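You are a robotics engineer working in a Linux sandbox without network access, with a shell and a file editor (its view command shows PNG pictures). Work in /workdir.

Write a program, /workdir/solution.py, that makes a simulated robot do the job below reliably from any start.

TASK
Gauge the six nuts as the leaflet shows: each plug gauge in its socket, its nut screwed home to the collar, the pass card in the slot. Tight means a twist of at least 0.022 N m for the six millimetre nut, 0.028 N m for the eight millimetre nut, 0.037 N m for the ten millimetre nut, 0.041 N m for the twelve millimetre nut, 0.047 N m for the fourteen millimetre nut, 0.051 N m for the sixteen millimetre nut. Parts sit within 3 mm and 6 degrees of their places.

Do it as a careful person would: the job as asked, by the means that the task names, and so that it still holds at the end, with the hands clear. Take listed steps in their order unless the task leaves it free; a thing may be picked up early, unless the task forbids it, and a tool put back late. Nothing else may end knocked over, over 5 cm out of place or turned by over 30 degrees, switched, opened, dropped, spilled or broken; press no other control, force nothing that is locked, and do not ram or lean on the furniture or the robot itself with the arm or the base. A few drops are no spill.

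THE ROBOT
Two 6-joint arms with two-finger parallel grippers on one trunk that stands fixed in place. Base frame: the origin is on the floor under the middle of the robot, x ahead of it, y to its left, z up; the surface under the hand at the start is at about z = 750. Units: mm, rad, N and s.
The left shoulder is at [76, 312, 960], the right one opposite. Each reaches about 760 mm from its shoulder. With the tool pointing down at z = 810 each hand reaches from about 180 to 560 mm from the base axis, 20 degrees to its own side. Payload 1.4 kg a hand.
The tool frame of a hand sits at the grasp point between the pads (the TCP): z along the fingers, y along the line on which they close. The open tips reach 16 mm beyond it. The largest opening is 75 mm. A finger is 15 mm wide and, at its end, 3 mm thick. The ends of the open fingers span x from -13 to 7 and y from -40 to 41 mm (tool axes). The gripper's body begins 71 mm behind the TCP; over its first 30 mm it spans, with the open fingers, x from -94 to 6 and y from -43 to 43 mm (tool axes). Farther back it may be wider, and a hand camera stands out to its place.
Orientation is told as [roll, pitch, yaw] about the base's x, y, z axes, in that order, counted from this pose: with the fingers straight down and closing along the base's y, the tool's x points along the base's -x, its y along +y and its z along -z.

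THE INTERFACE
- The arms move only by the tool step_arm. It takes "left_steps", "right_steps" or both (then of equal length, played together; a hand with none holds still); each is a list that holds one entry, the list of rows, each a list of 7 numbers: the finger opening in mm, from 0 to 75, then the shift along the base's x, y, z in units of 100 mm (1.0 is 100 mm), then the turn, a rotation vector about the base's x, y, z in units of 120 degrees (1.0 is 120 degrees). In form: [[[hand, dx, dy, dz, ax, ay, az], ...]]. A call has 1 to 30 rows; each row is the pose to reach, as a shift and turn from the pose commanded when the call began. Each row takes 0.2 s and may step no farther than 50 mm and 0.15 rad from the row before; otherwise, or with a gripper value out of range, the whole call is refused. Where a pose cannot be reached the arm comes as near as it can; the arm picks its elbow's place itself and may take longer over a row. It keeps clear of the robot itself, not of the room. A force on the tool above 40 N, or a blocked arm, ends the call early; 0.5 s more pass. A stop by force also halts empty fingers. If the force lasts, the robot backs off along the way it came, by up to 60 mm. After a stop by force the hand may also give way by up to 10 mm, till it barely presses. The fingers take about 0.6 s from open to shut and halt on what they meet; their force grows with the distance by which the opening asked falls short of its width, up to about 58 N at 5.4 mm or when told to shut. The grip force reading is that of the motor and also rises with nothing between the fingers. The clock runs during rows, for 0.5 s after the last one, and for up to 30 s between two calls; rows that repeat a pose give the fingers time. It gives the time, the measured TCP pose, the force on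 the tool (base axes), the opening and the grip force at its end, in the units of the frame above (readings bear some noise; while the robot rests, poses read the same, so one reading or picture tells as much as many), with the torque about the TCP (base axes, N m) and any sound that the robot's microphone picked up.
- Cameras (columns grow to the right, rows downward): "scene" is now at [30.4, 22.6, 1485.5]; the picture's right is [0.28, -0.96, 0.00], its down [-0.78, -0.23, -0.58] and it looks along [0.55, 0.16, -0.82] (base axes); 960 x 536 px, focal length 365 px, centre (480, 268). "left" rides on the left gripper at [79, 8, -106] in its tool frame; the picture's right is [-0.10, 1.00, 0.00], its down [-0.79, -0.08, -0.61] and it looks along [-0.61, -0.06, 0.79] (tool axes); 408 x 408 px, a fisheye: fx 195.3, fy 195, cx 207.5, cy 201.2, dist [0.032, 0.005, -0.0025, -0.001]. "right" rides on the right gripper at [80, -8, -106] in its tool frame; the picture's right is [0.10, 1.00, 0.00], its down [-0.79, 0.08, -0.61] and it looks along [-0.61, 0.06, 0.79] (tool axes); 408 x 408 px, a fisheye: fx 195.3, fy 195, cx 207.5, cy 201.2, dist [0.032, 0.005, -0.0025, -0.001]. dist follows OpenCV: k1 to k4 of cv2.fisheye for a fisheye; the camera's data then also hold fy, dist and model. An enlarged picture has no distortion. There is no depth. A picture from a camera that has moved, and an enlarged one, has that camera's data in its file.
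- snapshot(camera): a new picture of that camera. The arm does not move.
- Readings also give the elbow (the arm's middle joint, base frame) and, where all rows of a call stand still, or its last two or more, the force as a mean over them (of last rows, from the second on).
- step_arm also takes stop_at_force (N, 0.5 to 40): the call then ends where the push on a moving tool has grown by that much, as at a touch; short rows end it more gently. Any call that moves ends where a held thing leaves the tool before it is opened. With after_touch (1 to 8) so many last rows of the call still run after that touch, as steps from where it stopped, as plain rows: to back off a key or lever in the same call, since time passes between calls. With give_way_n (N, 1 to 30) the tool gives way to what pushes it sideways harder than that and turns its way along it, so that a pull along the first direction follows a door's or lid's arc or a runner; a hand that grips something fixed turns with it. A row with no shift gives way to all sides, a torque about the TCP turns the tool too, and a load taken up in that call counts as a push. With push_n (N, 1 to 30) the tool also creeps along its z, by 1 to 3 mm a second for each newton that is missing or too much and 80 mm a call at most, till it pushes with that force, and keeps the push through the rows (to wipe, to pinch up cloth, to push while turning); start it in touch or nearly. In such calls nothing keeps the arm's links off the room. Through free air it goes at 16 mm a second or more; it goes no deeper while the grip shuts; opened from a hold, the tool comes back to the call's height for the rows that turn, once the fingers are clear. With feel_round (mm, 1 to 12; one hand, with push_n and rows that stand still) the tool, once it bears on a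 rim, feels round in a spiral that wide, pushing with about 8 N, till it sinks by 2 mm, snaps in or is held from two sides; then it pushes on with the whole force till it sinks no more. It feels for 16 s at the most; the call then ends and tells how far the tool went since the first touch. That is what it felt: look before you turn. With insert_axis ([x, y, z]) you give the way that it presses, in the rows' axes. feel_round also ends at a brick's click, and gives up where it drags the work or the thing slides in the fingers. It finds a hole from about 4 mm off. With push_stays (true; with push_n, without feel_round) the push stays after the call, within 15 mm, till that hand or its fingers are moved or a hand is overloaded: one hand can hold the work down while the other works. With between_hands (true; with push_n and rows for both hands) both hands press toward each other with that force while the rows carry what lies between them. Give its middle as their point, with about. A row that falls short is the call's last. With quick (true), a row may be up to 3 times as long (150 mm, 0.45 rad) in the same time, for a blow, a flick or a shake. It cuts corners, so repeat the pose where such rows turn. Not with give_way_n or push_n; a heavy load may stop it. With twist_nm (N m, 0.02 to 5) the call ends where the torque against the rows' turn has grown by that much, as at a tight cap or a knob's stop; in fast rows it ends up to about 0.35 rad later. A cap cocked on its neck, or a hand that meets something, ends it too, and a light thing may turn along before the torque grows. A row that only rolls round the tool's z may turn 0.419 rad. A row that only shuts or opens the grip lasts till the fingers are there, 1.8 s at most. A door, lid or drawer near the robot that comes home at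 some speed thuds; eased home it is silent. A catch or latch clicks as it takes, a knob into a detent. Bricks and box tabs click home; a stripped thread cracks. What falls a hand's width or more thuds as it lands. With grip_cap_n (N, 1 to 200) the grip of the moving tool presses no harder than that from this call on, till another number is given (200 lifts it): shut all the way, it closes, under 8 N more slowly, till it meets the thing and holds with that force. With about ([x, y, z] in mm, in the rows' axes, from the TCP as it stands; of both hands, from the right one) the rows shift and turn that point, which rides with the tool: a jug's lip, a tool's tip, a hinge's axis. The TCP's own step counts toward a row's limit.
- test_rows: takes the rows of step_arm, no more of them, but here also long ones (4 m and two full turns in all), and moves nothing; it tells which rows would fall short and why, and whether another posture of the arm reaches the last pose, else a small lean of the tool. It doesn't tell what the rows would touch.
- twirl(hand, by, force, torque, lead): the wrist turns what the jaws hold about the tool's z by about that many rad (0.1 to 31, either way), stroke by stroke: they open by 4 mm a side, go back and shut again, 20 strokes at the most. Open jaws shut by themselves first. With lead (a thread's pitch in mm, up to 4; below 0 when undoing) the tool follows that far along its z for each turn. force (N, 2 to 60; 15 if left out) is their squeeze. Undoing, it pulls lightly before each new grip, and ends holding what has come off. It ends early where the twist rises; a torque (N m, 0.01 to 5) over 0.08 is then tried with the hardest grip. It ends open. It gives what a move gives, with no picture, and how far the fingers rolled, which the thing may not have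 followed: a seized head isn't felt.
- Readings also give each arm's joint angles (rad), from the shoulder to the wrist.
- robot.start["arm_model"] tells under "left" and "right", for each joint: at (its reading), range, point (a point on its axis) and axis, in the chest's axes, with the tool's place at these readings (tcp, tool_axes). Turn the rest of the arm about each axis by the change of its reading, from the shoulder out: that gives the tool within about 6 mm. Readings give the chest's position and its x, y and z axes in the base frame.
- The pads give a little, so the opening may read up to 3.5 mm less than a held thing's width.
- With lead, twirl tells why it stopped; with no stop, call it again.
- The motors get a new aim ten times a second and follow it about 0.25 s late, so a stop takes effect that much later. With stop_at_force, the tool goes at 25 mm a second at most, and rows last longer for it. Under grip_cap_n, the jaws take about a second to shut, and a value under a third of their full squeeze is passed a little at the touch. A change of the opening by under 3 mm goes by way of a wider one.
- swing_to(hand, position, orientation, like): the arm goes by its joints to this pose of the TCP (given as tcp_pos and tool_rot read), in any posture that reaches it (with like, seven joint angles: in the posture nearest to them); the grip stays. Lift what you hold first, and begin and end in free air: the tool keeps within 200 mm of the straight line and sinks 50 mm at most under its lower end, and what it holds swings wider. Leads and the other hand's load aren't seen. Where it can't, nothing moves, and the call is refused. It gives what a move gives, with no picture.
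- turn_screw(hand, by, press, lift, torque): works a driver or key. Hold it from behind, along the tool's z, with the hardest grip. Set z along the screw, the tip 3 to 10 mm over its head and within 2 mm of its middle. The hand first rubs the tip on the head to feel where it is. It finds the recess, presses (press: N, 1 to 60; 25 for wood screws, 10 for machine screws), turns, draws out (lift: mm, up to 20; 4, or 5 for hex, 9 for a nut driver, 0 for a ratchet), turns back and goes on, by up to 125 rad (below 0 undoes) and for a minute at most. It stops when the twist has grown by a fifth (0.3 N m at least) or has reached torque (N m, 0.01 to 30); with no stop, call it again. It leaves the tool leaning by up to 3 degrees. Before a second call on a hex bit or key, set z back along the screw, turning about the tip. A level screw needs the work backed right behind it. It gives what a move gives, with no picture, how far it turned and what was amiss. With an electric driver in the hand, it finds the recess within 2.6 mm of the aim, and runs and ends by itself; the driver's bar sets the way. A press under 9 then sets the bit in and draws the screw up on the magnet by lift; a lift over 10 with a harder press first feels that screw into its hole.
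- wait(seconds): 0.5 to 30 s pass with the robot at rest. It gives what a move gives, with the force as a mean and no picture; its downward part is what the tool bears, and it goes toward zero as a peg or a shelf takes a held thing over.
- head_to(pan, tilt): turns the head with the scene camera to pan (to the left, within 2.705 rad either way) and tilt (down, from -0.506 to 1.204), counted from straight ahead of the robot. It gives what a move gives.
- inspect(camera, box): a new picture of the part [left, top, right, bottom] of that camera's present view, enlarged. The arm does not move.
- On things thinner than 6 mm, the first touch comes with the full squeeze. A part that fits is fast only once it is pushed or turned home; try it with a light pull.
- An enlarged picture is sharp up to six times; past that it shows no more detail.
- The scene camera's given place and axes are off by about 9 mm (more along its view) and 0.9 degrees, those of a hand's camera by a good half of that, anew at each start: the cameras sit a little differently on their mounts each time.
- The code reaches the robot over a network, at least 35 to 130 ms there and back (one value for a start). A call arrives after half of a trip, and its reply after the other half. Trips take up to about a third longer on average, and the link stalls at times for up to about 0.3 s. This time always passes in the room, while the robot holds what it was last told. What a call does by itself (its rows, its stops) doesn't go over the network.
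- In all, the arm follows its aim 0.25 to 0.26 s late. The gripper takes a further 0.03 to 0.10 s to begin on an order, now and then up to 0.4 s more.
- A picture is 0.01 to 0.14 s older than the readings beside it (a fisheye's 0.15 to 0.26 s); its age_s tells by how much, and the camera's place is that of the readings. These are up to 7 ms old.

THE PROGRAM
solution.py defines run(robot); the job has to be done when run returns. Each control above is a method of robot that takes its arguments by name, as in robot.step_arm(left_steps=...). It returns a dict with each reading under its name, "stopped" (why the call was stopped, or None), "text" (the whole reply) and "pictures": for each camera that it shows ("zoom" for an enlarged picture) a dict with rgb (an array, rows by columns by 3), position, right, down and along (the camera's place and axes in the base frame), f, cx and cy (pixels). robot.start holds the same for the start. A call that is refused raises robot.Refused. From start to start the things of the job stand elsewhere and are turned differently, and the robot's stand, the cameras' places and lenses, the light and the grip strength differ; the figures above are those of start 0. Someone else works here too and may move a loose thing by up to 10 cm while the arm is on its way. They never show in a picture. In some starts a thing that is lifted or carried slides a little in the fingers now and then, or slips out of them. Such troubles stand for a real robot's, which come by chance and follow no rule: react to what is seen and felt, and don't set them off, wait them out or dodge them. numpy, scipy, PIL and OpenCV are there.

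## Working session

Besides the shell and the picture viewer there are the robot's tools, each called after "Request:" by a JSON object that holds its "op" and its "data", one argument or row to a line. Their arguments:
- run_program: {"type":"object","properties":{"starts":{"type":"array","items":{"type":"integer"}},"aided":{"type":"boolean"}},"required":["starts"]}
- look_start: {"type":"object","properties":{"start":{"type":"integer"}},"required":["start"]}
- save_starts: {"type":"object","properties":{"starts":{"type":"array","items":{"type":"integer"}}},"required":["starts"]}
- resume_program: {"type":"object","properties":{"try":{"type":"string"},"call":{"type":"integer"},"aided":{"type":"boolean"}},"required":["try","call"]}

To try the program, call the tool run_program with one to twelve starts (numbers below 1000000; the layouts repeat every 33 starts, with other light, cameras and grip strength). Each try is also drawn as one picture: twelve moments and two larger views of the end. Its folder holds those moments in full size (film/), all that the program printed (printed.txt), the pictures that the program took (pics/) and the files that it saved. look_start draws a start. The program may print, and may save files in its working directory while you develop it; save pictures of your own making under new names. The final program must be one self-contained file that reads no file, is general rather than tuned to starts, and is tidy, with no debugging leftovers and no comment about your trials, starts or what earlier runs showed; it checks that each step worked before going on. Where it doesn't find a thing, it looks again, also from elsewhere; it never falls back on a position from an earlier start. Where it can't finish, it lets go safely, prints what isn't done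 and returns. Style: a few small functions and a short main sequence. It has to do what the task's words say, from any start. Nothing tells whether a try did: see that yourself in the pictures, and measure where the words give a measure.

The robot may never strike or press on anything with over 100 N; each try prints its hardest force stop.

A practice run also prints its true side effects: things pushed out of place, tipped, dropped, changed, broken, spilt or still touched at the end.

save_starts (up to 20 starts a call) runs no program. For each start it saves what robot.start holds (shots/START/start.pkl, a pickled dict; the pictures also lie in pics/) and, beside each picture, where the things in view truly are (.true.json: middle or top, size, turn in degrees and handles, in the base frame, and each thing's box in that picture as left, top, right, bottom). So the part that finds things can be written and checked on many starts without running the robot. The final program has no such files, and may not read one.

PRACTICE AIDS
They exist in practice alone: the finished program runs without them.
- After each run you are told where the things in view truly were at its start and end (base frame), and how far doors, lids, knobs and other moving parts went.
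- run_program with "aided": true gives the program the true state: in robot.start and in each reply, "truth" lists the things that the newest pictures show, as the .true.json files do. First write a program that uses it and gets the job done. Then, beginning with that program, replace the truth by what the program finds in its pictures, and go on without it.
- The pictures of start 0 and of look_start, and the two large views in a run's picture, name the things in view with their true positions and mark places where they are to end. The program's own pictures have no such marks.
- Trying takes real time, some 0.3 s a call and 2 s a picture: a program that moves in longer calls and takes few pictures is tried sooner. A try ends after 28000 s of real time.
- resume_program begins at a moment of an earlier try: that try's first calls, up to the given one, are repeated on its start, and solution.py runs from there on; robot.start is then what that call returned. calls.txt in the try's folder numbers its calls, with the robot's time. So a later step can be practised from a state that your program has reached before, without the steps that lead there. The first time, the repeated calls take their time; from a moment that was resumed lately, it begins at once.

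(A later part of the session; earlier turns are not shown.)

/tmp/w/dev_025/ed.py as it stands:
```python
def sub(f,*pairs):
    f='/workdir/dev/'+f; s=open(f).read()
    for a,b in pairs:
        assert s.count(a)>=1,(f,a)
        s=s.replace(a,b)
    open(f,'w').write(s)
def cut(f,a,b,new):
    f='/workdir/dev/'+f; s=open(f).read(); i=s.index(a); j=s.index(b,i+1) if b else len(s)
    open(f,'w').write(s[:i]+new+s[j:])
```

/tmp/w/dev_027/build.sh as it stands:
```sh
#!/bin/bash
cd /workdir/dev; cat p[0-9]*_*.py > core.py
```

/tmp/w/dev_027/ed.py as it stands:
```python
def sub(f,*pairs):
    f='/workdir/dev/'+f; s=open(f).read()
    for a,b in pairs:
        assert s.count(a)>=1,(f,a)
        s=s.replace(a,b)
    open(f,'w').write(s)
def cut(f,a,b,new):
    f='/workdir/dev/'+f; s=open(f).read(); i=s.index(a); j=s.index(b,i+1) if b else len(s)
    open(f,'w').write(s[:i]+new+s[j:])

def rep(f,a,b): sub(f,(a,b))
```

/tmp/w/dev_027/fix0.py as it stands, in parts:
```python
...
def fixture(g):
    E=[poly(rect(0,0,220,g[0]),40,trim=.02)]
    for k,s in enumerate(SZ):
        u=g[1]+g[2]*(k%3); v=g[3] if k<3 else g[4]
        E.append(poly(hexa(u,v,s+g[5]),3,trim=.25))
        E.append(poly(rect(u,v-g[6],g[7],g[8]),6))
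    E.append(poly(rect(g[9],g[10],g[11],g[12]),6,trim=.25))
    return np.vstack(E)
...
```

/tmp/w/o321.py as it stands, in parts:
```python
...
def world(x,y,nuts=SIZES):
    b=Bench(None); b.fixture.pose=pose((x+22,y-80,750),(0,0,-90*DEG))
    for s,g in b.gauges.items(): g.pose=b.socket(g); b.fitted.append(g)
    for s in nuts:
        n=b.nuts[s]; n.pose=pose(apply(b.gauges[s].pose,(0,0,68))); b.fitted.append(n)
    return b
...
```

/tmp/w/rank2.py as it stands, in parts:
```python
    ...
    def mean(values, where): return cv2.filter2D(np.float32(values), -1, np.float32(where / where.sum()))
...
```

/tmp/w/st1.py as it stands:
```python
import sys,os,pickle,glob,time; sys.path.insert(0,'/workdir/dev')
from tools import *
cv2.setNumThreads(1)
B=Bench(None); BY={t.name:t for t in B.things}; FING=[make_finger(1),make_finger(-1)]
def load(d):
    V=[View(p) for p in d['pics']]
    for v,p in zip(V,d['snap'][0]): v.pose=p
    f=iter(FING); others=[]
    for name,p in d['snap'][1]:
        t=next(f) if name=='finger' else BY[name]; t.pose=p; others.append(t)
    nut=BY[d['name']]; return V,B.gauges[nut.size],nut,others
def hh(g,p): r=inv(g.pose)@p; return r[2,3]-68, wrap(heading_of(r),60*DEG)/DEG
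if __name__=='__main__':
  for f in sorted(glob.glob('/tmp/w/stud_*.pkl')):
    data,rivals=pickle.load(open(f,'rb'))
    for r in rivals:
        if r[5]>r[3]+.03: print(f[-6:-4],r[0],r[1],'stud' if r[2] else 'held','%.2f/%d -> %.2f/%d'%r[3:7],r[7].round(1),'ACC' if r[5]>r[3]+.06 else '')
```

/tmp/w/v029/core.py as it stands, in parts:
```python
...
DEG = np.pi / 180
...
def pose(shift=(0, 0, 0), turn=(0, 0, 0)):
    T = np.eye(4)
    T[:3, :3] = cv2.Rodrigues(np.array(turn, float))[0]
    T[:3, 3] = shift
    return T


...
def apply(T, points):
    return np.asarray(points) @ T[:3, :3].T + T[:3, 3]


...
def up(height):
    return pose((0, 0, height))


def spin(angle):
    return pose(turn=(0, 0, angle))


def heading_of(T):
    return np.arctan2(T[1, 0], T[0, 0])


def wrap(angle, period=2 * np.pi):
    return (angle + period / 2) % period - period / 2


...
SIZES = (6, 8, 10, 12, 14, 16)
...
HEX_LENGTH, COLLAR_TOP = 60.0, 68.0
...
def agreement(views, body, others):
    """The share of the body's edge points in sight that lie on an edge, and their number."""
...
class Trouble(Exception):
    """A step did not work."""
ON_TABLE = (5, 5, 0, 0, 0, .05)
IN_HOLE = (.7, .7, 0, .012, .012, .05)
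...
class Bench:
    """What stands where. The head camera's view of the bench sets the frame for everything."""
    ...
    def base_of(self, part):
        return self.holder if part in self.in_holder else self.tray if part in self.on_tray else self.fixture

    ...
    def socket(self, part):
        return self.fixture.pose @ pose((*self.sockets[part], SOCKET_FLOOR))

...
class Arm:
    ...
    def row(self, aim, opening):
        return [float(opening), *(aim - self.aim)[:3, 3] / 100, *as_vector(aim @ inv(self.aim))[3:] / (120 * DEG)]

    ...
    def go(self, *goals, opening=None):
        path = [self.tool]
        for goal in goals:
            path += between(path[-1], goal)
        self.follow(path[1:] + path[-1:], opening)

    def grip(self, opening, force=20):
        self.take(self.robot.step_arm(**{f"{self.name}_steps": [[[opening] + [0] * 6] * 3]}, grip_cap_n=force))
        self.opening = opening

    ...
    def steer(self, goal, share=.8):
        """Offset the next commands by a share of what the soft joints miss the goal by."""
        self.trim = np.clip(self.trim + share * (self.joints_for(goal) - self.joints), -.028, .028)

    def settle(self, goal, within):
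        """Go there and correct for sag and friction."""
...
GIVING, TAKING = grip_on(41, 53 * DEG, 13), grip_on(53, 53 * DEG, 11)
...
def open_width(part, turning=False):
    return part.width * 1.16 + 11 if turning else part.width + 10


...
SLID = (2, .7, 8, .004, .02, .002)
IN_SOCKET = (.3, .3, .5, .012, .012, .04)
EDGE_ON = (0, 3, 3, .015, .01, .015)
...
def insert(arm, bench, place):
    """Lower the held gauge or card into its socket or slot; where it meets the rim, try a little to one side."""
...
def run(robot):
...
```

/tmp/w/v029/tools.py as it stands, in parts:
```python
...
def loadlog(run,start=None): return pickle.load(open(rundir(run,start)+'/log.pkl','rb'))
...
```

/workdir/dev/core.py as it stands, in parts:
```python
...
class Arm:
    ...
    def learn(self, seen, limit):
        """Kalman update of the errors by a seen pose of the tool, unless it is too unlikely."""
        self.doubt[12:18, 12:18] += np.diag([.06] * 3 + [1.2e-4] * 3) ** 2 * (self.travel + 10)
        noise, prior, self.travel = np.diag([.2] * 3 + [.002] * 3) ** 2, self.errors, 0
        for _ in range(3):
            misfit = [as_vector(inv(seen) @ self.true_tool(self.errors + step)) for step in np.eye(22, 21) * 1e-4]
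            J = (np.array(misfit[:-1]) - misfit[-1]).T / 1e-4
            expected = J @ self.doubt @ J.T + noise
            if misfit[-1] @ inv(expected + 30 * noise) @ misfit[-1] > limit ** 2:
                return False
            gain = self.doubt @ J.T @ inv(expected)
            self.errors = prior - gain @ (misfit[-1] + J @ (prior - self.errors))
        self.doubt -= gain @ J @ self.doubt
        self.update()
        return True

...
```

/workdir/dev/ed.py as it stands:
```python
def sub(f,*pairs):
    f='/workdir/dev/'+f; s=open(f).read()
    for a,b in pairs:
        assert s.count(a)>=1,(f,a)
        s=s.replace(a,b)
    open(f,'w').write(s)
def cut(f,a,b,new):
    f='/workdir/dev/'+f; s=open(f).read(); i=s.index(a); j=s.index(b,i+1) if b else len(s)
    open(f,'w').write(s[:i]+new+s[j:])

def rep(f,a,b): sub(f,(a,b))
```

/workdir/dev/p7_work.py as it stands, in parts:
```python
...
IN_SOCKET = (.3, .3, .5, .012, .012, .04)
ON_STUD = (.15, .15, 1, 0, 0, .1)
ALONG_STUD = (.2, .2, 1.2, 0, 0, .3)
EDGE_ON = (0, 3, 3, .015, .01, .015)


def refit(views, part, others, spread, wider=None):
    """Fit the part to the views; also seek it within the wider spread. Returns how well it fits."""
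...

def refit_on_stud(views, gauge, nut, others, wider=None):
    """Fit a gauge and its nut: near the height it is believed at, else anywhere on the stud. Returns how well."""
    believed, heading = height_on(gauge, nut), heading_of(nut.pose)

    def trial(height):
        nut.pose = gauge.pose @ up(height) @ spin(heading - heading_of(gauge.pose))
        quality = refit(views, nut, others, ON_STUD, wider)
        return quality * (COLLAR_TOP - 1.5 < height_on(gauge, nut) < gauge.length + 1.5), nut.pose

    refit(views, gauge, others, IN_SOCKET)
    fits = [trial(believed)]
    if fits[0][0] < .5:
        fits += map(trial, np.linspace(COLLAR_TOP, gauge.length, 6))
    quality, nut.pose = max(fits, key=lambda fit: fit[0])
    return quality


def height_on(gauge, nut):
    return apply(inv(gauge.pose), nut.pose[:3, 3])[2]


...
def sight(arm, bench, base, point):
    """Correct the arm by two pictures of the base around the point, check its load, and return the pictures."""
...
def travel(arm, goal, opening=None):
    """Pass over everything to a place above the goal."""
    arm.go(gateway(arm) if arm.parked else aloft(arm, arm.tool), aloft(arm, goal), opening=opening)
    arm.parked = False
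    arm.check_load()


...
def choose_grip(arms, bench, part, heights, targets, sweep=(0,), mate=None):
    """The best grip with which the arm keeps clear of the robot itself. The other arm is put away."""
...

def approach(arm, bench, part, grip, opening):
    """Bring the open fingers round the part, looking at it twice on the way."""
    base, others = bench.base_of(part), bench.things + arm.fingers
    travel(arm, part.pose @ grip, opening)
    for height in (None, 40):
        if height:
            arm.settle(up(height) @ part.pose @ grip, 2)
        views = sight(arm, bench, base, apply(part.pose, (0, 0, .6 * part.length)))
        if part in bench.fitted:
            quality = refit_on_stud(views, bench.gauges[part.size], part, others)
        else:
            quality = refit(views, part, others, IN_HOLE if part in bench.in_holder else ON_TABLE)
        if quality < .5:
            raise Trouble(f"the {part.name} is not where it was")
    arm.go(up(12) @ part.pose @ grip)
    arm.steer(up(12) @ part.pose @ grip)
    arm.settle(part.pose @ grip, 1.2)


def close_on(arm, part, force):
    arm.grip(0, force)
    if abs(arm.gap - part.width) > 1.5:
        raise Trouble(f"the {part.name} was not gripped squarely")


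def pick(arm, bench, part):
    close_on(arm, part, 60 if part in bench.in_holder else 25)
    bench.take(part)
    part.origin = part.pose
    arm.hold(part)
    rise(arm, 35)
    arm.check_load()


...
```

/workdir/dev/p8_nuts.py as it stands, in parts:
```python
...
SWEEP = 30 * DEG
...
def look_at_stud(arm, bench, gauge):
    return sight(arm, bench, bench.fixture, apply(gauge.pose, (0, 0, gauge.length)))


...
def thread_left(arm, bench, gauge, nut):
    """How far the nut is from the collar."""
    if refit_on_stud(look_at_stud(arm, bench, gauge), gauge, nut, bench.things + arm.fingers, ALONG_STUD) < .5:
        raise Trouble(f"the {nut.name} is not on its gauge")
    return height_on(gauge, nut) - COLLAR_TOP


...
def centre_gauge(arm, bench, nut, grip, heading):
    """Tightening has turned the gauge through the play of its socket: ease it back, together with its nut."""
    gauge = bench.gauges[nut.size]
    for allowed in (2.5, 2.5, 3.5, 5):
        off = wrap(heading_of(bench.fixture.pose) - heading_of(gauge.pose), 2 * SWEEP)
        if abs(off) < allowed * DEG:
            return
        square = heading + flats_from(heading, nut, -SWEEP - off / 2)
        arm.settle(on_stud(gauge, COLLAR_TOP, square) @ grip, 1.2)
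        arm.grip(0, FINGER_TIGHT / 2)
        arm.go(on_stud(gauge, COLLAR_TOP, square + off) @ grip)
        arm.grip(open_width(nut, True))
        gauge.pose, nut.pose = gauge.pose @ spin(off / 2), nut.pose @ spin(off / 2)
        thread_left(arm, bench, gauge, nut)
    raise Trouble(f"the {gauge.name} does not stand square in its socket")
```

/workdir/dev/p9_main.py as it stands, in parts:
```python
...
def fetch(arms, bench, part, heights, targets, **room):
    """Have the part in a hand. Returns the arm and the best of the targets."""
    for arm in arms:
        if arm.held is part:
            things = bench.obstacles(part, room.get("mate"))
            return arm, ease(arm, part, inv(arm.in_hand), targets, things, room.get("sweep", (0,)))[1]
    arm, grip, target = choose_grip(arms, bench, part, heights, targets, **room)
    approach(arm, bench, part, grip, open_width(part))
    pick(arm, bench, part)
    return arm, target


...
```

```bash
cd /workdir/dev; mkdir -p /tmp/w/dev_030; cp p[0-9]*_*.py /tmp/w/dev_030/; python3 - <<'E'
from ed import *
cut('p7_work.py','def refit_on_stud(','def height_on(','''def refit_from(starts, views, part, others, spread, wider=None):
    """Fit the part from each of these poses, and keep the best. Returns how well it fits."""
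    fits = []
    for part.pose in starts:
        fits.append((refit(views, part, others, spread, wider), part.pose))
    quality, part.pose = max(fits, key=lambda fit: fit[0])
    return quality


def turned(place, *degrees):
    return [place @ spin(angle * DEG) for angle in degrees]


def refit_on_stud(views, bench, nut, others, wider=None):
    """Fit a nut's gauge, anywhere in the play of its socket; then the nut, near the height it is believed at,
    else anywhere on the stud. Returns how well the nut fits."""
    gauge = bench.gauges[nut.size]
    believed, heading = height_on(gauge, nut), heading_of(nut.pose)
    refit_from(turned(gauge.pose @ spin(out_of_square(bench, gauge)), 0, -5, 5), views, gauge, others, IN_SOCKET)
    for heights in ([believed], np.linspace(COLLAR_TOP, gauge.length, 6)):
        starts = [gauge.pose @ up(height) @ spin(heading - heading_of(gauge.pose)) for height in heights]
        quality = refit_from(starts, views, nut, others, ON_STUD, wider)
        if quality > .5 and COLLAR_TOP - 1.5 < height_on(gauge, nut) < gauge.length + 1.5:
            return quality
    return 0


def out_of_square(bench, gauge):
    """The turn that would set the gauge square in its socket."""
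    return wrap(heading_of(bench.fixture.pose) - heading_of(gauge.pose), 60 * DEG)


''')
E
./build.sh; cd /tmp/w; cat > tr1.py <<'E'
from st1 import *
for f in sorted(glob.glob('/tmp/w/tray_*.pkl')):
    data,_=pickle.load(open(f,'rb')); out=[]; last=None
    for d in data:
        first=last!=d['name'] or d['n']-ln>12; last,ln=d['name'],d['n']
        if not first: out[-1]+=' 2nd %.0f'%(wrap(heading_of(d['pose'])-heading_of(mine),60*DEG)/DEG); continue
        V,g,nut,others=load(d); p0=nut.pose; qs=[]
        for T in turned(p0,0,-15,15,30):
            nut.pose=T; q=refit(V,nut,others,ON_TABLE); qs.append('%.2f/%.0f'%(q,wrap(heading_of(nut.pose)-heading_of(p0),60*DEG)/DEG))
        refit_from(turned(p0,0,-15,15,30),V,nut,others,ON_TABLE); mine=nut.pose
        out.append(f"{f[-6:-4]} {d['name'][:3]} "+' '.join(qs))
    print('\n'.join(out))
E
python3 tr1.py
```

```text
23 M12 0.86/-0 0.85/-3 0.78/9 0.60/28 2nd -0
23 M14 0.85/-1 0.83/-4 0.80/8 0.65/-29 2nd 0
23 M16 0.85/-1 0.83/-3 0.72/9 0.59/28 2nd -0
23 M6  0.74/1 0.56/-11 0.71/10 0.55/30 2nd 1
23 M8  0.74/-0 0.69/-6 0.66/8 0.50/-29 2nd -0
23 M8  0.69/0 0.61/-6 0.59/8 0.46/29 2nd 0
23 M10 0.92/1 0.87/-4 0.80/7 0.67/29 2nd -0
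24 M12 0.66/1 0.56/-6 0.67/4 0.44/-27 2nd -4
24 M14 0.76/-1 0.72/-6 0.75/2 0.55/-26 2nd 0
24 M16 0.80/-0 0.81/-4 0.74/8 0.56/29 2nd 5
24 M6  0.55/-1 0.53/-10 0.45/10 0.44/-28 2nd -1
24 M8  0.63/5 0.46/-12 0.66/12 0.56/26 2nd -7
24 M8  0.64/-0 0.59/-9 0.56/7 0.41/-27 2nd -1
24 M10 0.78/-1 0.63/-10 0.67/5 0.49/-29 2nd -1
25 M12 0.88/1 0.81/-5 0.89/3 0.58/-25 2nd -2
25 M14 0.70/0 0.69/-2 0.60/9 0.40/27 2nd -0
25 M16 0.78/1 0.74/-2 0.62/9 0.51/29 2nd 0
25 M6  0.75/0 0.61/-10 0.65/11 0.58/-30 2nd -0
25 M8  0.59/-0 0.73/-15 0.81/22 0.83/28 2nd 28
25 M10 0.75/1 0.64/-6 0.63/8 0.45/28 2nd 0
26 M12 0.72/1 0.66/-5 0.66/6 0.40/28 2nd -1
26 M14 0.79/-0 0.78/-4 0.66/10 0.57/25 2nd -0
26 M16 0.89/0 0.82/-5 0.77/8 0.58/29 2nd 0
26 M6  0.76/1 0.67/-12 0.65/12 0.51/30 2nd -0
26 M8  0.65/0 0.54/-12 0.53/12 0.52/-29 2nd -0
26 M10 0.74/1 0.67/-7 0.68/10 0.47/29 2nd -1
27 M12 0.89/0 0.84/-4 0.86/5 0.57/28 2nd -0
27 M14 0.89/-1 0.82/-5 0.80/6 0.53/30 2nd -0
27 M16 0.87/-1 0.83/-6 0.74/7 0.55/-30 2nd 1
27 M6  0.73/-1 0.69/-7 0.65/9 0.51/28 2nd -2
27 M8  0.82/-1 0.84/-6 0.72/6 0.57/-29 2nd 3
27 M10 0.86/-0 0.83/-4 0.82/5 0.58/-30 2nd -0
28 M12 0.85/-0 0.76/-7 0.78/9 0.62/28 2nd 0
28 M14 0.84/1 0.79/-3 0.76/5 0.55/30 2nd 0
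28 M16 0.80/1 0.77/-2 0.70/11 0.58/-30 2nd 0
28 M6  0.78/1 0.64/-10 0.73/9 0.52/-30 2nd -0
28 M6  0.77/1 0.61/-11 0.67/9 0.56/29 2nd 1
28 M8  0.67/1 0.56/-9 0.58/10 0.49/29 2nd 1
28 M10 0.75/0 0.67/-5 0.71/10 0.56/27 2nd 0
29 M12 0.75/-1 0.71/-6 0.71/2 0.52/-26 2nd 1
29 M14 0.85/0 0.79/-4 0.73/8 0.57/29 2nd -0
29 M16 0.84/0 0.79/-3 0.79/5 0.50/28 2nd 0
29 M6  0.64/-0 0.53/-11 0.55/11 0.43/-29 2nd -0
29 M8  0.61/1 0.59/-9 0.56/8 0.41/-30 2nd 0
29 M8  0.55/1 0.51/-9 0.54/11 0.40/30 2nd -1
29 M10 0.59/1 0.57/-8 0.62/9 0.39/29 2nd -8
30 M12 0.88/-1 0.84/-4 0.79/8 0.56/28 2nd 0
30 M14 0.84/-0 0.83/-2 0.73/7 0.51/28 2nd 1
30 M16 0.89/-0 0.88/-2 0.74/8 0.54/28 2nd -0
30 M6  0.69/1 0.66/-11 0.63/13 0.58/29 2nd 1
30 M8  0.07/0 0.07/-15 0.06/15 0.12/30
30 M8  0.69/1 0.58/-7 0.58/9 0.46/28 2nd 0
30 M10 0.70/0 0.60/-6 0.65/8 0.52/27 2nd 0
31 M12 0.87/1 0.80/-3 0.78/7 0.58/27 2nd -0
31 M14 0.91/1 0.89/-0 0.88/4 0.58/27 2nd 1
31 M16 0.87/1 0.82/-2 0.76/7 0.60/29 2nd 1
31 M6  0.73/2 0.61/-9 0.68/10 0.49/27 2nd 2
31 M8  0.92/2 0.83/-6 0.86/8 0.70/28 2nd 1
31 M10 0.83/1 0.71/-5 0.75/12 0.54/29 2nd 1
32 M12 0.85/0 0.83/-3 0.79/7 0.56/28 2nd 0
32 M14 0.87/-0 0.80/-5 0.79/10 0.63/25 2nd 0
32 M16 0.90/-0 0.90/-2 0.74/9 0.65/27 2nd 0
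32 M6  0.76/1 0.67/-10 0.71/11 0.54/29 2nd 1
32 M8  0.10/0 0.08/-15 0.10/15 0.07/-30
32 M8  0.78/0 0.69/-9 0.69/12 0.56/-29 2nd 0
32 M10 0.73/-0 0.70/-8 0.72/3 0.50/-29 2nd -0
47 M12 0.89/0 0.87/-3 0.79/10 0.60/26 2nd 0
47 M14 0.91/0 0.85/-4 0.82/7 0.66/27 2nd -0
47 M16 0.86/-0 0.80/-4 0.69/10 0.60/29 2nd -1
47 M6  0.83/1 0.71/-11 0.72/10 0.60/29 2nd 1
47 M8  0.69/0 0.62/-7 0.59/9 0.53/-29 2nd 1
47 M10 0.75/2 0.61/-6 0.68/8 0.50/26 2nd 0
50 M12 0.64/0 0.60/-7 0.61/7 0.39/30 2nd 0
50 M14 0.68/-0 0.66/-4 0.56/7 0.43/30 2nd -0
50 M16 0.89/-1 0.85/-4 0.77/5 0.53/29 2nd -0
50 M6  0.63/1 0.54/-13 0.55/11 0.46/-29 2nd -0
50 M8  0.70/-0 0.67/-9 0.58/9 0.48/-29 2nd -1
50 M10 0.60/-0 0.55/-10 0.58/11 0.47/28 2nd 0
```

```bash
cd /tmp/w; cat > tr2.py <<'E'
from st1 import *
R=[]
for f in sorted(glob.glob('/tmp/w/tray_*.pkl'))[int(sys.argv[1])::2]:
    data,_=pickle.load(open(f,'rb'))
    for d,e in zip(data,data[1:]):
        if d['name']!=e['name'] or e['n']-d['n']>12: continue
        V,g,nut,others=load(e); refit_from(turned(e['pose'],0,20,40),V,nut,others,(2,2,0,0,0,.2)); refit(V,nut,others,(2,2,0,0,0,.2)); truth=heading_of(nut.pose)
        V,g,nut,others=load(d); p0=nut.pose@spin(wrap(truth-heading_of(nut.pose),60*DEG)); row=[int(f[-6:-4]),nut.size]
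        err=lambda: wrap(heading_of(nut.pose)-truth,60*DEG)/DEG
        for off in (0,15,-22,30):
            nut.pose=p0@spin(off*DEG); refit(V,nut,others,ON_TABLE,(1.5,1.5,0,0,0,.3)); row.append(err())
        for off in (0,15,-22,30):
            refit_from(turned(p0,off,off-20,off+20),V,nut,others,(5,5,0,0,0,.2)); row.append(err())
        R.append(row)
pickle.dump(R,open(f'/tmp/w/tr2_{sys.argv[1]}.pkl','wb'))
E
(python3 tr2.py 0 & python3 tr2.py 1; wait); python3 - <<'E'
import pickle,numpy as np
np.set_printoptions(precision=1,suppress=True,linewidth=150)
a=np.array(sum((pickle.load(open(f'/tmp/w/tr2_{k}.pkl','rb')) for k in (0,1)),[]))
print(len(a)); print(np.percentile(np.abs(a[:,2:]),[50,90,100],axis=0)); print(a[np.abs(a[:,2:]).max(1)>8])
E
```

```text
76
[[ 0.3  0.7  0.4  0.4  0.6  0.7  0.8  0.7]
 [ 0.9  8.5  1.5  1.4  1.9  2.4  1.9  2.7]
 [28.2 28.3 27.8 28.9 28.  29.1 28.7 28.3]]
[[ 23.   14.   -0.1   8.5  -0.1  -0.1  -0.1  -0.2  -0.1  -0.2]
 [ 27.    6.    0.8   8.8   1.2   1.2   1.8   1.6   1.7   2.6]
 [ 29.    8.  -14.7 -14.7 -17.6 -23.5 -16.3 -14.3 -15.2 -14.4]
 [ 29.    8.    0.8  10.8   0.8   1.8   0.   -0.2  -0.1   5.6]
 [ 29.   10.    0.5   8.4   0.9   0.5   5.8   3.8   5.8   2.2]
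 [ 24.    8.   21.9  18.8  21.4  25.2  20.8  21.1  22.4  21.9]
 [ 28.    6.   28.2  28.3 -27.8  28.9  28.   29.1  28.7  28.3]
 [ 28.   10.   -0.2   9.8  -0.3  -0.3  -0.2  -0.3  -0.6  -0.2]
 [ 50.   10.   -0.2  10.8  -0.3  -0.6  -1.1  -0.7  -1.3  -0.9]]
```

```bash
cd /tmp/w; cat > o329.py <<'E'
from o321 import *
def w():
    b=Bench(None); b.tray.pose=pose((445,-198,750),(0,0,-53*DEG))
    for s,(x,y,a) in zip(SIZES,((416,-252,-53),(406,-182,57),(443,-145,140),(385,-210,-53),(460,-219,-53),(504,-186,-53))): b.nuts[s].pose=pose((x,y,753),(0,0,a*DEG))
    return b
for a in (377,404,440):
    b=w(); V,q=views('030_start329',a,b,b.tray); n=b.nuts[12]; p0=n.pose; out=[]
    for off in (0,0,15,-15,22,-22,30,30):
        n.pose=p0@spin(off*DEG); q1=refit(V,n,b.things,ON_TABLE,(1.5,1.5,0,0,0,.3)); out.append('%d: %.2f/%.0f'%(off,q1,wrap(heading_of(n.pose)-heading_of(p0),60*DEG)/DEG))
    print(a,round(q,2),*out)
E
python3 o329.py
cd /workdir/dev; python3 - <<'E'
from ed import *
cut('p7_work.py','def approach(','def close_on(','''def look_at(arm, bench, part, any_way_round=False):
    """See just where the part stands."""
    views = sight(arm, bench, bench.base_of(part), apply(part.pose, (0, 0, .6 * part.length)))
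    others = bench.things + arm.fingers
    if part in bench.fitted:
        quality = refit_on_stud(views, bench, part, others)
    elif part in bench.in_holder:
        quality = refit(views, part, others, IN_HOLE)
    else:
        quality = refit(views, part, others, ON_TABLE, TURNED if any_way_round else None)
    if quality < .5:
        raise Trouble(f"the {part.name} is not where it was")


def hover(arm, bench, part, grip, opening):
    """Look at the part from above its grip. Returns whether it is turned as it was believed to be."""
    believed = heading_of(part.pose)
    travel(arm, part.pose @ grip, opening)
    look_at(arm, bench, part, any_way_round=True)
    return abs(wrap(heading_of(part.pose) - believed)) < 10 * DEG


def descend(arm, bench, part, grip):
    """Bring the open fingers round the part, looking at it again on the way."""
    arm.settle(up(40) @ part.pose @ grip, 2)
    look_at(arm, bench, part)
    arm.go(up(12) @ part.pose @ grip)
    arm.steer(up(12) @ part.pose @ grip)
    arm.settle(part.pose @ grip, 1.2)


''')
E
grep -n "approach" p*.py
```

```text
377 0.98 0: 0.85/-0 0: 0.85/-0 15: 0.85/-0 -15: 0.85/-0 22: 0.85/-0 -22: 0.85/-0 30: 0.85/-0 30: 0.85/-0
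404 1.0 0: 0.80/0 0: 0.80/0 15: 0.80/0 -15: 0.75/-4 22: 0.80/0 -22: 0.80/1 30: 0.80/0 30: 0.80/0
440 1.0 0: 0.83/-0 0: 0.83/-0 15: 0.83/-0 -15: 0.83/-0 22: 0.83/-0 -22: 0.83/-0 30: 0.84/-0 30: 0.83/-0
p8_nuts.py:87:    approach(arm, bench, nut, spin(heading - SWEEP - heading_of(nut.pose)) @ grip, open_width(nut, True))
p9_main.py:38:    approach(arm, bench, part, grip, open_width(part))
p9_main.py:65:            approach(left, bench, card, GIVING, open_width(card))
```

```bash
cd /workdir/dev; python3 - <<'E'
from ed import *
rep('p7_work.py','ALONG_STUD = (.2, .2, 1.2, 0, 0, .3)\n','ALONG_STUD = (.2, .2, 1.2, 0, 0, .3)\nTURNED = (1.5, 1.5, 0, 0, 0, .3)\n')
rep('p8_nuts.py','''    approach(arm, bench, nut, spin(heading - SWEEP - heading_of(nut.pose)) @ grip, open_width(nut, True))
''','''    end_of_stroke = spin(heading - SWEEP - heading_of(nut.pose)) @ grip
    hover(arm, bench, nut, end_of_stroke, open_width(nut, True))
    descend(arm, bench, nut, end_of_stroke)
''')
rep('p8_nuts.py','refit_on_stud(look_at_stud(arm, bench, gauge), gauge, nut,','refit_on_stud(look_at_stud(arm, bench, gauge), bench, nut,')
rep('p8_nuts.py','off = wrap(heading_of(bench.fixture.pose) - heading_of(gauge.pose), 2 * SWEEP)','off = out_of_square(bench, gauge)')
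rep('p8_nuts.py','        gauge.pose, nut.pose = gauge.pose @ spin(off / 2), nut.pose @ spin(off / 2)\n','        nut.pose = nut.pose @ spin(off / 2)\n')
rep('p9_main.py','''    arm, grip, target = choose_grip(arms, bench, part, heights, targets, **room)
    approach(arm, bench, part, grip, open_width(part))
    pick(arm, bench, part)
    return arm, target
''','''    for _ in range(3):
        arm, grip, target = choose_grip(arms, bench, part, heights, targets, **room)
        if hover(arm, bench, part, grip, open_width(part)):
            break
    else:
        raise Trouble(f"the flats of the {part.name} are not seen clearly")
    pick(arm, bench, part, grip)
    return arm, target
''')
rep('p9_main.py','''            approach(left, bench, card, GIVING, open_width(card))
            pick(left, bench, card)
''','''            hover(left, bench, card, GIVING, open_width(card))
            pick(left, bench, card, GIVING)
''')
rep('p7_work.py','''def pick(arm, bench, part):
''','''def pick(arm, bench, part, grip):
    descend(arm, bench, part, grip)
''')
E
./build.sh; cd /tmp/w; cat > st5.py <<'E'
from st1 import *
res=[]
for s in sys.argv[1:]:
    data,_=pickle.load(open(f'/tmp/w/stud_{s}.pkl','rb'))
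    for k,d in enumerate(data):
        V,g,nut,others=load(d); old=hh(g,d['pose']); g_old=-out_of_square(B,g)/DEG; qg=agreement(V,g,others)[0]
        q=refit_on_stud(V,B,nut,others,ALONG_STUD if d['wide'] else None); new=hh(g,nut.pose)
        res.append([int(s),d['n'],nut.size,d['wide'],d['q'],q,old[0],new[0],wrap((heading_of(nut.pose)-heading_of(d['pose'])),60*DEG)/DEG,g_old,-out_of_square(B,g)/DEG,qg,agreement(V,g,others)[0]])
pickle.dump(np.array(res),open(f'/tmp/w/st5_{sys.argv[1]}.pkl','wb'))
E
(python3 st5.py 30 23 24 25 26 27 & python3 st5.py 31 28 29 32 47 50; wait)
python3 - <<'E'
import pickle,numpy as np
np.set_printoptions(precision=2,suppress=True,linewidth=150)
a=np.vstack([pickle.load(open(f'/tmp/w/st5_{s}.pkl','rb')) for s in (30,31)])
print(a.shape,'oldq',np.percentile(a[:,4],[0,1,5,50]),'newq',np.percentile(a[:,5],[0,1,5,50]))
d=a[:,7]-a[:,6]; w=a[:,3]>0; e=a[:,10]-a[:,9]
print('dh',np.percentile(np.abs(d),[50,90,99,100]),'dhead',np.percentile(np.abs(a[:,8]),[50,90,99,100]),'gauge heading diff',np.percentile(np.abs(e[w]),[50,90,99,100]))
print(a[w&(np.abs(e)>2)])
for s in (6,8,10,12,14,16): print(s,np.percentile(a[w&(a[:,2]==s),10],[0,10,50,90,100]))
E
```

```text
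(766, 13) oldq [0.51 0.72 0.77 0.88] newq [0.52 0.7  0.76 0.88]
dh [0.04 0.27 0.69 8.73] dhead [0.06 0.37 2.09 5.43] gauge heading diff [0.44 1.35 2.45 6.18]
[[  30.   1065.      6.      1.      0.89    0.89    0.79    0.81    0.07   -2.35   -0.02    0.91    0.94]
 [  24.    898.     16.      1.      0.87    0.86    0.47    0.44    0.27   -0.93    1.14    0.8     0.84]
 [  25.   1093.      6.      1.      0.86    0.86    0.81    0.79    0.07   -0.32    2.07    0.91    0.93]
 [  25.   1099.      6.      1.      0.92    0.93    0.66    0.66    0.06   -5.07   -2.73    0.95    0.97]
 [  26.    634.     14.      1.      0.9     0.92   10.61   10.64    0.18    2.44   -0.92    0.86    1.  ]
 [  26.    662.     14.      1.      0.91    0.92    6.8     6.86    0.04    0.79   -4.65    0.86    0.95]
 [  26.    690.     14.      1.      0.91    0.86    3.3     3.57   -0.02    0.35   -3.45    0.79    0.96]
 [  26.   1103.      6.      1.      0.93    0.93    0.78    0.76    0.14   -5.76   -3.4     0.84    0.85]
 [  26.   1125.      6.      1.      0.91    0.92    0.32    0.3    -0.45   -5.26   -3.22    0.92    0.92]
 [  31.   1094.      6.      1.      0.94    0.94    0.56    0.55    0.16   -5.67   -3.1     0.96    0.97]
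 [  31.   1116.      6.      1.      0.94    0.95   -0.05   -0.01    0.16   -7.08   -4.93    0.88    0.93]
 [  28.   1045.      6.      1.      0.96    0.96    4.27    4.42    0.09   -4.55   -2.44    0.85    0.92]
 [  29.   1078.      6.      1.      0.87    0.88    1.95    1.92    0.07   -5.61   -2.73    0.94    0.96]
 [  29.   1300.      8.      1.      0.91    0.91    2.26    2.26    0.14   -4.99   -2.96    0.91    0.92]
 [  29.   1332.      8.      1.      0.91    0.9     0.69    0.69    0.14   -5.22   -3.02    0.92    0.96]
 [  29.   1370.      8.      1.      0.93    0.94    0.38    0.23   -0.03    4.97    7.44    0.78    0.9 ]
 [  50.    481.     12.      1.      0.83    0.83    6.76    6.73   -0.36    1.3    -4.88    0.76    0.91]
 [  50.   1161.      6.      1.      0.79    0.8     0.21    0.18    0.14   -0.8     1.34    0.89    0.9 ]]
6 [-7.54 -6.01 -3.46  0.72  5.38]
8 [-6.79 -5.84 -3.31  0.28  7.44]
10 [-6.65 -5.26 -3.76 -0.04  1.38]
12 [-6.45 -4.55 -3.37  0.21  1.63]
14 [-5.85 -4.3  -3.19  0.16  1.49]
16 [-5.12 -4.12 -3.29  0.04  1.14]
```

```bash
cd /tmp/w; cat > st6.py <<'E'
from st1 import *
res=[]
for s in sys.argv[1:]:
    data,_=pickle.load(open(f'/tmp/w/stud_{s}.pkl','rb'))
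    for k,d in enumerate(data):
        if not d['wide']: continue
        V,g,nut,others=load(d); g0=g.pose; row=[int(s),d['n'],nut.size,-out_of_square(B,g)/DEG,agreement(V,g,others)[0]]
        for sig in (.04,.08,.15):
            g.pose=g0; q=refit_from(turned(g.pose @ spin(out_of_square(B, g)), 0, -5, 5),V,g,others,(.3,.3,.5,.012,.012,sig)); row+=[-out_of_square(B,g)/DEG,q]
        res.append(row)
pickle.dump(np.array(res),open(f'/tmp/w/st6_{sys.argv[1]}.pkl','wb'))
E
(python3 st6.py 30 23 24 25 26 27 & python3 st6.py 31 28 29 32 47 50; wait)
python3 - <<'E'
import pickle,numpy as np
np.set_printoptions(precision=2,suppress=True,linewidth=150)
a=np.vstack([pickle.load(open(f'/tmp/w/st6_{s}.pkl','rb')) for s in (30,31)])
for c in (5,7,9):
    print(c,'diff to tracked',np.percentile(np.abs(a[:,c]-a[:,3]),[50,90,97,99]),'q',a[:,c+1].mean().round(3),a[:,4].mean().round(3))
    for s in (6,8,12): print('   ',s,np.percentile(a[a[:,2]==s,c],[0,10,50,90,100]))
print(a[np.abs(a[:,9]-a[:,3])>2])
last=[r for r,n in zip(a,list(a[1:])+[a[0]]) if r[2]!=n[2]]; last=np.array(last); print('after centring',np.percentile(np.abs(last[:,[3,5,7,9]]),[50,90,100],axis=0))
E
```

```text
5 diff to tracked [0.44 1.35 1.98 2.45] q 0.899 0.889
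    6 [-7.54 -6.01 -3.46  0.72  5.38]
    8 [-6.79 -5.84 -3.31  0.28  7.44]
    12 [-6.45 -4.55 -3.37  0.21  1.63]
7 diff to tracked [0.17 0.68 1.27 1.85] q 0.897 0.889
    6 [-7.97 -6.54 -4.42  0.36  5.88]
    8 [-6.71 -6.12 -3.73  0.03  7.53]
    12 [-6.37 -4.71 -3.52  0.05  0.88]
9 diff to tracked [0.12 0.74 1.3  1.87] q 0.895 0.889
    6 [-8.1  -6.86 -4.72  0.51  6.02]
    8 [-7.3  -6.26 -4.07  0.06  7.7 ]
    12 [-6.7  -4.83 -3.64  0.1   0.89]
[[  30.   1097.      6.     -4.37    0.86   -5.9     0.87   -6.25    0.87   -6.39    0.87]
 [  26.    634.     14.      2.44    0.86   -0.92    1.     -1.04    1.     -1.08    1.  ]
 [  26.    662.     14.      0.79    0.86   -4.65    0.95   -4.55    0.95   -4.52    0.95]
 [  26.    690.     14.      0.35    0.79   -3.45    0.95   -4.1     0.95   -4.32    0.95]
 [  29.   1370.      8.      4.97    0.78    7.44    0.89    7.53    0.9     7.7     0.9 ]
 [  50.    481.     12.      1.3     0.76   -4.88    0.91   -4.64    0.91   -4.79    0.91]]
after centring [[0.94 0.89 0.74 0.76]
 [1.77 1.84 1.78 1.74]
 [2.38 2.73 2.18 2.22]]
```

```bash
cd /workdir/dev; python3 - <<'E'
from ed import *
rep('p7_work.py','IN_SOCKET = (.3, .3, .5, .012, .012, .04)','IN_SOCKET = (.3, .3, .5, .012, .012, .08)')
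rep('p7_work.py','''    fits = []
    for part.pose in starts:
        fits.append''','''    fits = []
    for start in starts:
        part.pose = start
        fits.append''')
rep('p7_work.py','''def turned(place, *degrees):
    return [place @ spin(angle * DEG) for angle in degrees]


''','')
rep('p7_work.py','''    refit_from(turned(gauge.pose @ spin(out_of_square(bench, gauge)), 0, -5, 5), views, gauge, others, IN_SOCKET)
''','''    starts = [gauge.pose @ spin(out_of_square(bench, gauge) + angle * DEG) for angle in (0, -5, 5)]
    refit_from(starts, views, gauge, others, IN_SOCKET)
''')
E
./build.sh; awk 'length>120' core.py; diff /tmp/w/solution_030.py core.py; cd /tmp/w; cat > o321d.py <<'E'
from o321 import *
for a in (1516,1532,1540):
    b=world(416,140); V,q=views('030_start321',a,b); g,n=b.gauges[10],b.nuts[10]
    g.pose=g.pose@spin(-5.5*DEG); n.pose=n.pose@spin(40*DEG)
    q=refit_on_stud(V,b,n,b.things,ALONG_STUD); print(a,round(q,2),out_of_square(b,g)/DEG,height_on(g,n)-68)
E
python3 o321d.py
```

```text
912c912
< IN_SOCKET = (.3, .3, .5, .012, .012, .04)
---
> IN_SOCKET = (.3, .3, .5, .012, .012, .08)
914a915
> TURNED = (1.5, 1.5, 0, 0, 0, .3)
934,935c935,948
< def refit_on_stud(views, gauge, nut, others, wider=None):
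<     """Fit a gauge and its nut: near the height it is believed at, else anywhere on the stud. Returns how well."""
---
> def refit_from(starts, views, part, others, spread, wider=None):
>     """Fit the part from each of these poses, and keep the best. Returns how well it fits."""
>     fits = []
>     for start in starts:
>         part.pose = start
>         fits.append((refit(views, part, others, spread, wider), part.pose))
>     quality, part.pose = max(fits, key=lambda fit: fit[0])
>     return quality
> 
> 
> def refit_on_stud(views, bench, nut, others, wider=None):
>     """Fit a nut's gauge, anywhere in the play of its socket; then the nut, near the height it is believed at,
>     else anywhere on the stud. Returns how well the nut fits."""
>     gauge = bench.gauges[nut.size]
936a950,957
>     starts = [gauge.pose @ spin(out_of_square(bench, gauge) + angle * DEG) for angle in (0, -5, 5)]
>     refit_from(starts, views, gauge, others, IN_SOCKET)
>     for heights in ([believed], np.linspace(COLLAR_TOP, gauge.length, 6)):
>         starts = [gauge.pose @ up(height) @ spin(heading - heading_of(gauge.pose)) for height in heights]
>         quality = refit_from(starts, views, nut, others, ON_STUD, wider)
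>         if quality > .5 and COLLAR_TOP - 1.5 < height_on(gauge, nut) < gauge.length + 1.5:
>             return quality
>     return 0
938,948c959,962
<     def trial(height):
<         nut.pose = gauge.pose @ up(height) @ spin(heading - heading_of(gauge.pose))
<         quality = refit(views, nut, others, ON_STUD, wider)
<         return quality * (COLLAR_TOP - 1.5 < height_on(gauge, nut) < gauge.length + 1.5), nut.pose
< 
<     refit(views, gauge, others, IN_SOCKET)
<     fits = [trial(believed)]
<     if fits[0][0] < .5:
<         fits += map(trial, np.linspace(COLLAR_TOP, gauge.length, 6))
<     quality, nut.pose = max(fits, key=lambda fit: fit[0])
<     return quality
---
> 
> def out_of_square(bench, gauge):
>     """The turn that would set the gauge square in its socket."""
>     return wrap(heading_of(bench.fixture.pose) - heading_of(gauge.pose), 60 * DEG)
1050,1052c1064,1080
< def approach(arm, bench, part, grip, opening):
<     """Bring the open fingers round the part, looking at it twice on the way."""
<     base, others = bench.base_of(part), bench.things + arm.fingers
---
> def look_at(arm, bench, part, any_way_round=False):
>     """See just where the part stands."""
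>     views = sight(arm, bench, bench.base_of(part), apply(part.pose, (0, 0, .6 * part.length)))
>     others = bench.things + arm.fingers
>     if part in bench.fitted:
>         quality = refit_on_stud(views, bench, part, others)
>     elif part in bench.in_holder:
>         quality = refit(views, part, others, IN_HOLE)
>     else:
>         quality = refit(views, part, others, ON_TABLE, TURNED if any_way_round else None)
>     if quality < .5:
>         raise Trouble(f"the {part.name} is not where it was")
> 
> 
> def hover(arm, bench, part, grip, opening):
>     """Look at the part from above its grip. Returns whether it is turned as it was believed to be."""
>     believed = heading_of(part.pose)
1054,1063c1082,1089
<     for height in (None, 40):
<         if height:
<             arm.settle(up(height) @ part.pose @ grip, 2)
<         views = sight(arm, bench, base, apply(part.pose, (0, 0, .6 * part.length)))
<         if part in bench.fitted:
<             quality = refit_on_stud(views, bench.gauges[part.size], part, others)
<         else:
<             quality = refit(views, part, others, IN_HOLE if part in bench.in_holder else ON_TABLE)
<         if quality < .5:
<             raise Trouble(f"the {part.name} is not where it was")
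---
>     look_at(arm, bench, part, any_way_round=True)
>     return abs(wrap(heading_of(part.pose) - believed)) < 10 * DEG
> 
> 
> def descend(arm, bench, part, grip):
>     """Bring the open fingers round the part, looking at it again on the way."""
>     arm.settle(up(40) @ part.pose @ grip, 2)
>     look_at(arm, bench, part)
1075c1101,1102
< def pick(arm, bench, part):
---
> def pick(arm, bench, part, grip):
>     descend(arm, bench, part, grip)
1221c1248
<     if refit_on_stud(look_at_stud(arm, bench, gauge), gauge, nut, bench.things + arm.fingers, ALONG_STUD) < .5:
---
>     if refit_on_stud(look_at_stud(arm, bench, gauge), bench, nut, bench.things + arm.fingers, ALONG_STUD) < .5:
1251c1278,1280
<     approach(arm, bench, nut, spin(heading - SWEEP - heading_of(nut.pose)) @ grip, open_width(nut, True))
---
>     end_of_stroke = spin(heading - SWEEP - heading_of(nut.pose)) @ grip
>     hover(arm, bench, nut, end_of_stroke, open_width(nut, True))
>     descend(arm, bench, nut, end_of_stroke)
1275c1304
<         off = wrap(heading_of(bench.fixture.pose) - heading_of(gauge.pose), 2 * SWEEP)
---
>         off = out_of_square(bench, gauge)
1283c1312
<         gauge.pose, nut.pose = gauge.pose @ spin(off / 2), nut.pose @ spin(off / 2)
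---
>         nut.pose = nut.pose @ spin(off / 2)
1324,1326c1353,1359
<     arm, grip, target = choose_grip(arms, bench, part, heights, targets, **room)
<     approach(arm, bench, part, grip, open_width(part))
<     pick(arm, bench, part)
---
>     for _ in range(3):
>         arm, grip, target = choose_grip(arms, bench, part, heights, targets, **room)
>         if hover(arm, bench, part, grip, open_width(part)):
>             break
>     else:
>         raise Trouble(f"the flats of the {part.name} are not seen clearly")
>     pick(arm, bench, part, grip)
1352,1353c1385,1386
<             approach(left, bench, card, GIVING, open_width(card))
<             pick(left, bench, card)
---
>             hover(left, bench, card, GIVING, open_width(card))
>             pick(left, bench, card, GIVING)
1516 0.93 4.934951617380951 0.45394910828451884
1532 0.93 5.769018150470256 0.20488935357855098
1540 0.93 -6.45989539217244 0.20080937003979216
```

```bash
cd /tmp/w; cat > smoke.py <<'E'
import sys,os,traceback; sys.path.insert(0,'/workdir/dev')
from tools import *
cv2.setNumThreads(1)
start=int(sys.argv[1]); log=loadlog(27,start)
class Diverged(BaseException): pass
class R:
    class Refused(Exception): pass
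    n=0; start=log[0][2]
    def __getattr__(s,name):
        def f(**k):
            R.n+=1
            if log[R.n][0]!=name: raise Diverged(R.n,name)
            return log[R.n][2]
        return f
try: core.run(R())
except Diverged as e: print(start,'diverged',e,[f.name for f in traceback.extract_tb(e.__traceback__)])
print(start,R.n,len(log))
E
(python3 smoke.py 27 & python3 smoke.py 25; wait); cd /workdir; cp dev/core.py solution.py
```

```text
25 diverged (359, 'wait') ['<module>', 'run', 'persist', 'screw_on', 'fetch', 'hover', 'look_at', 'sight', 'rest', 'f']
25 359 1610
27 diverged (635, 'step_arm') ['<module>', 'run', 'persist', 'screw_on', 'screw_home', 'descend', 'settle', 'go', 'follow', 'f']
27 635 1583
```

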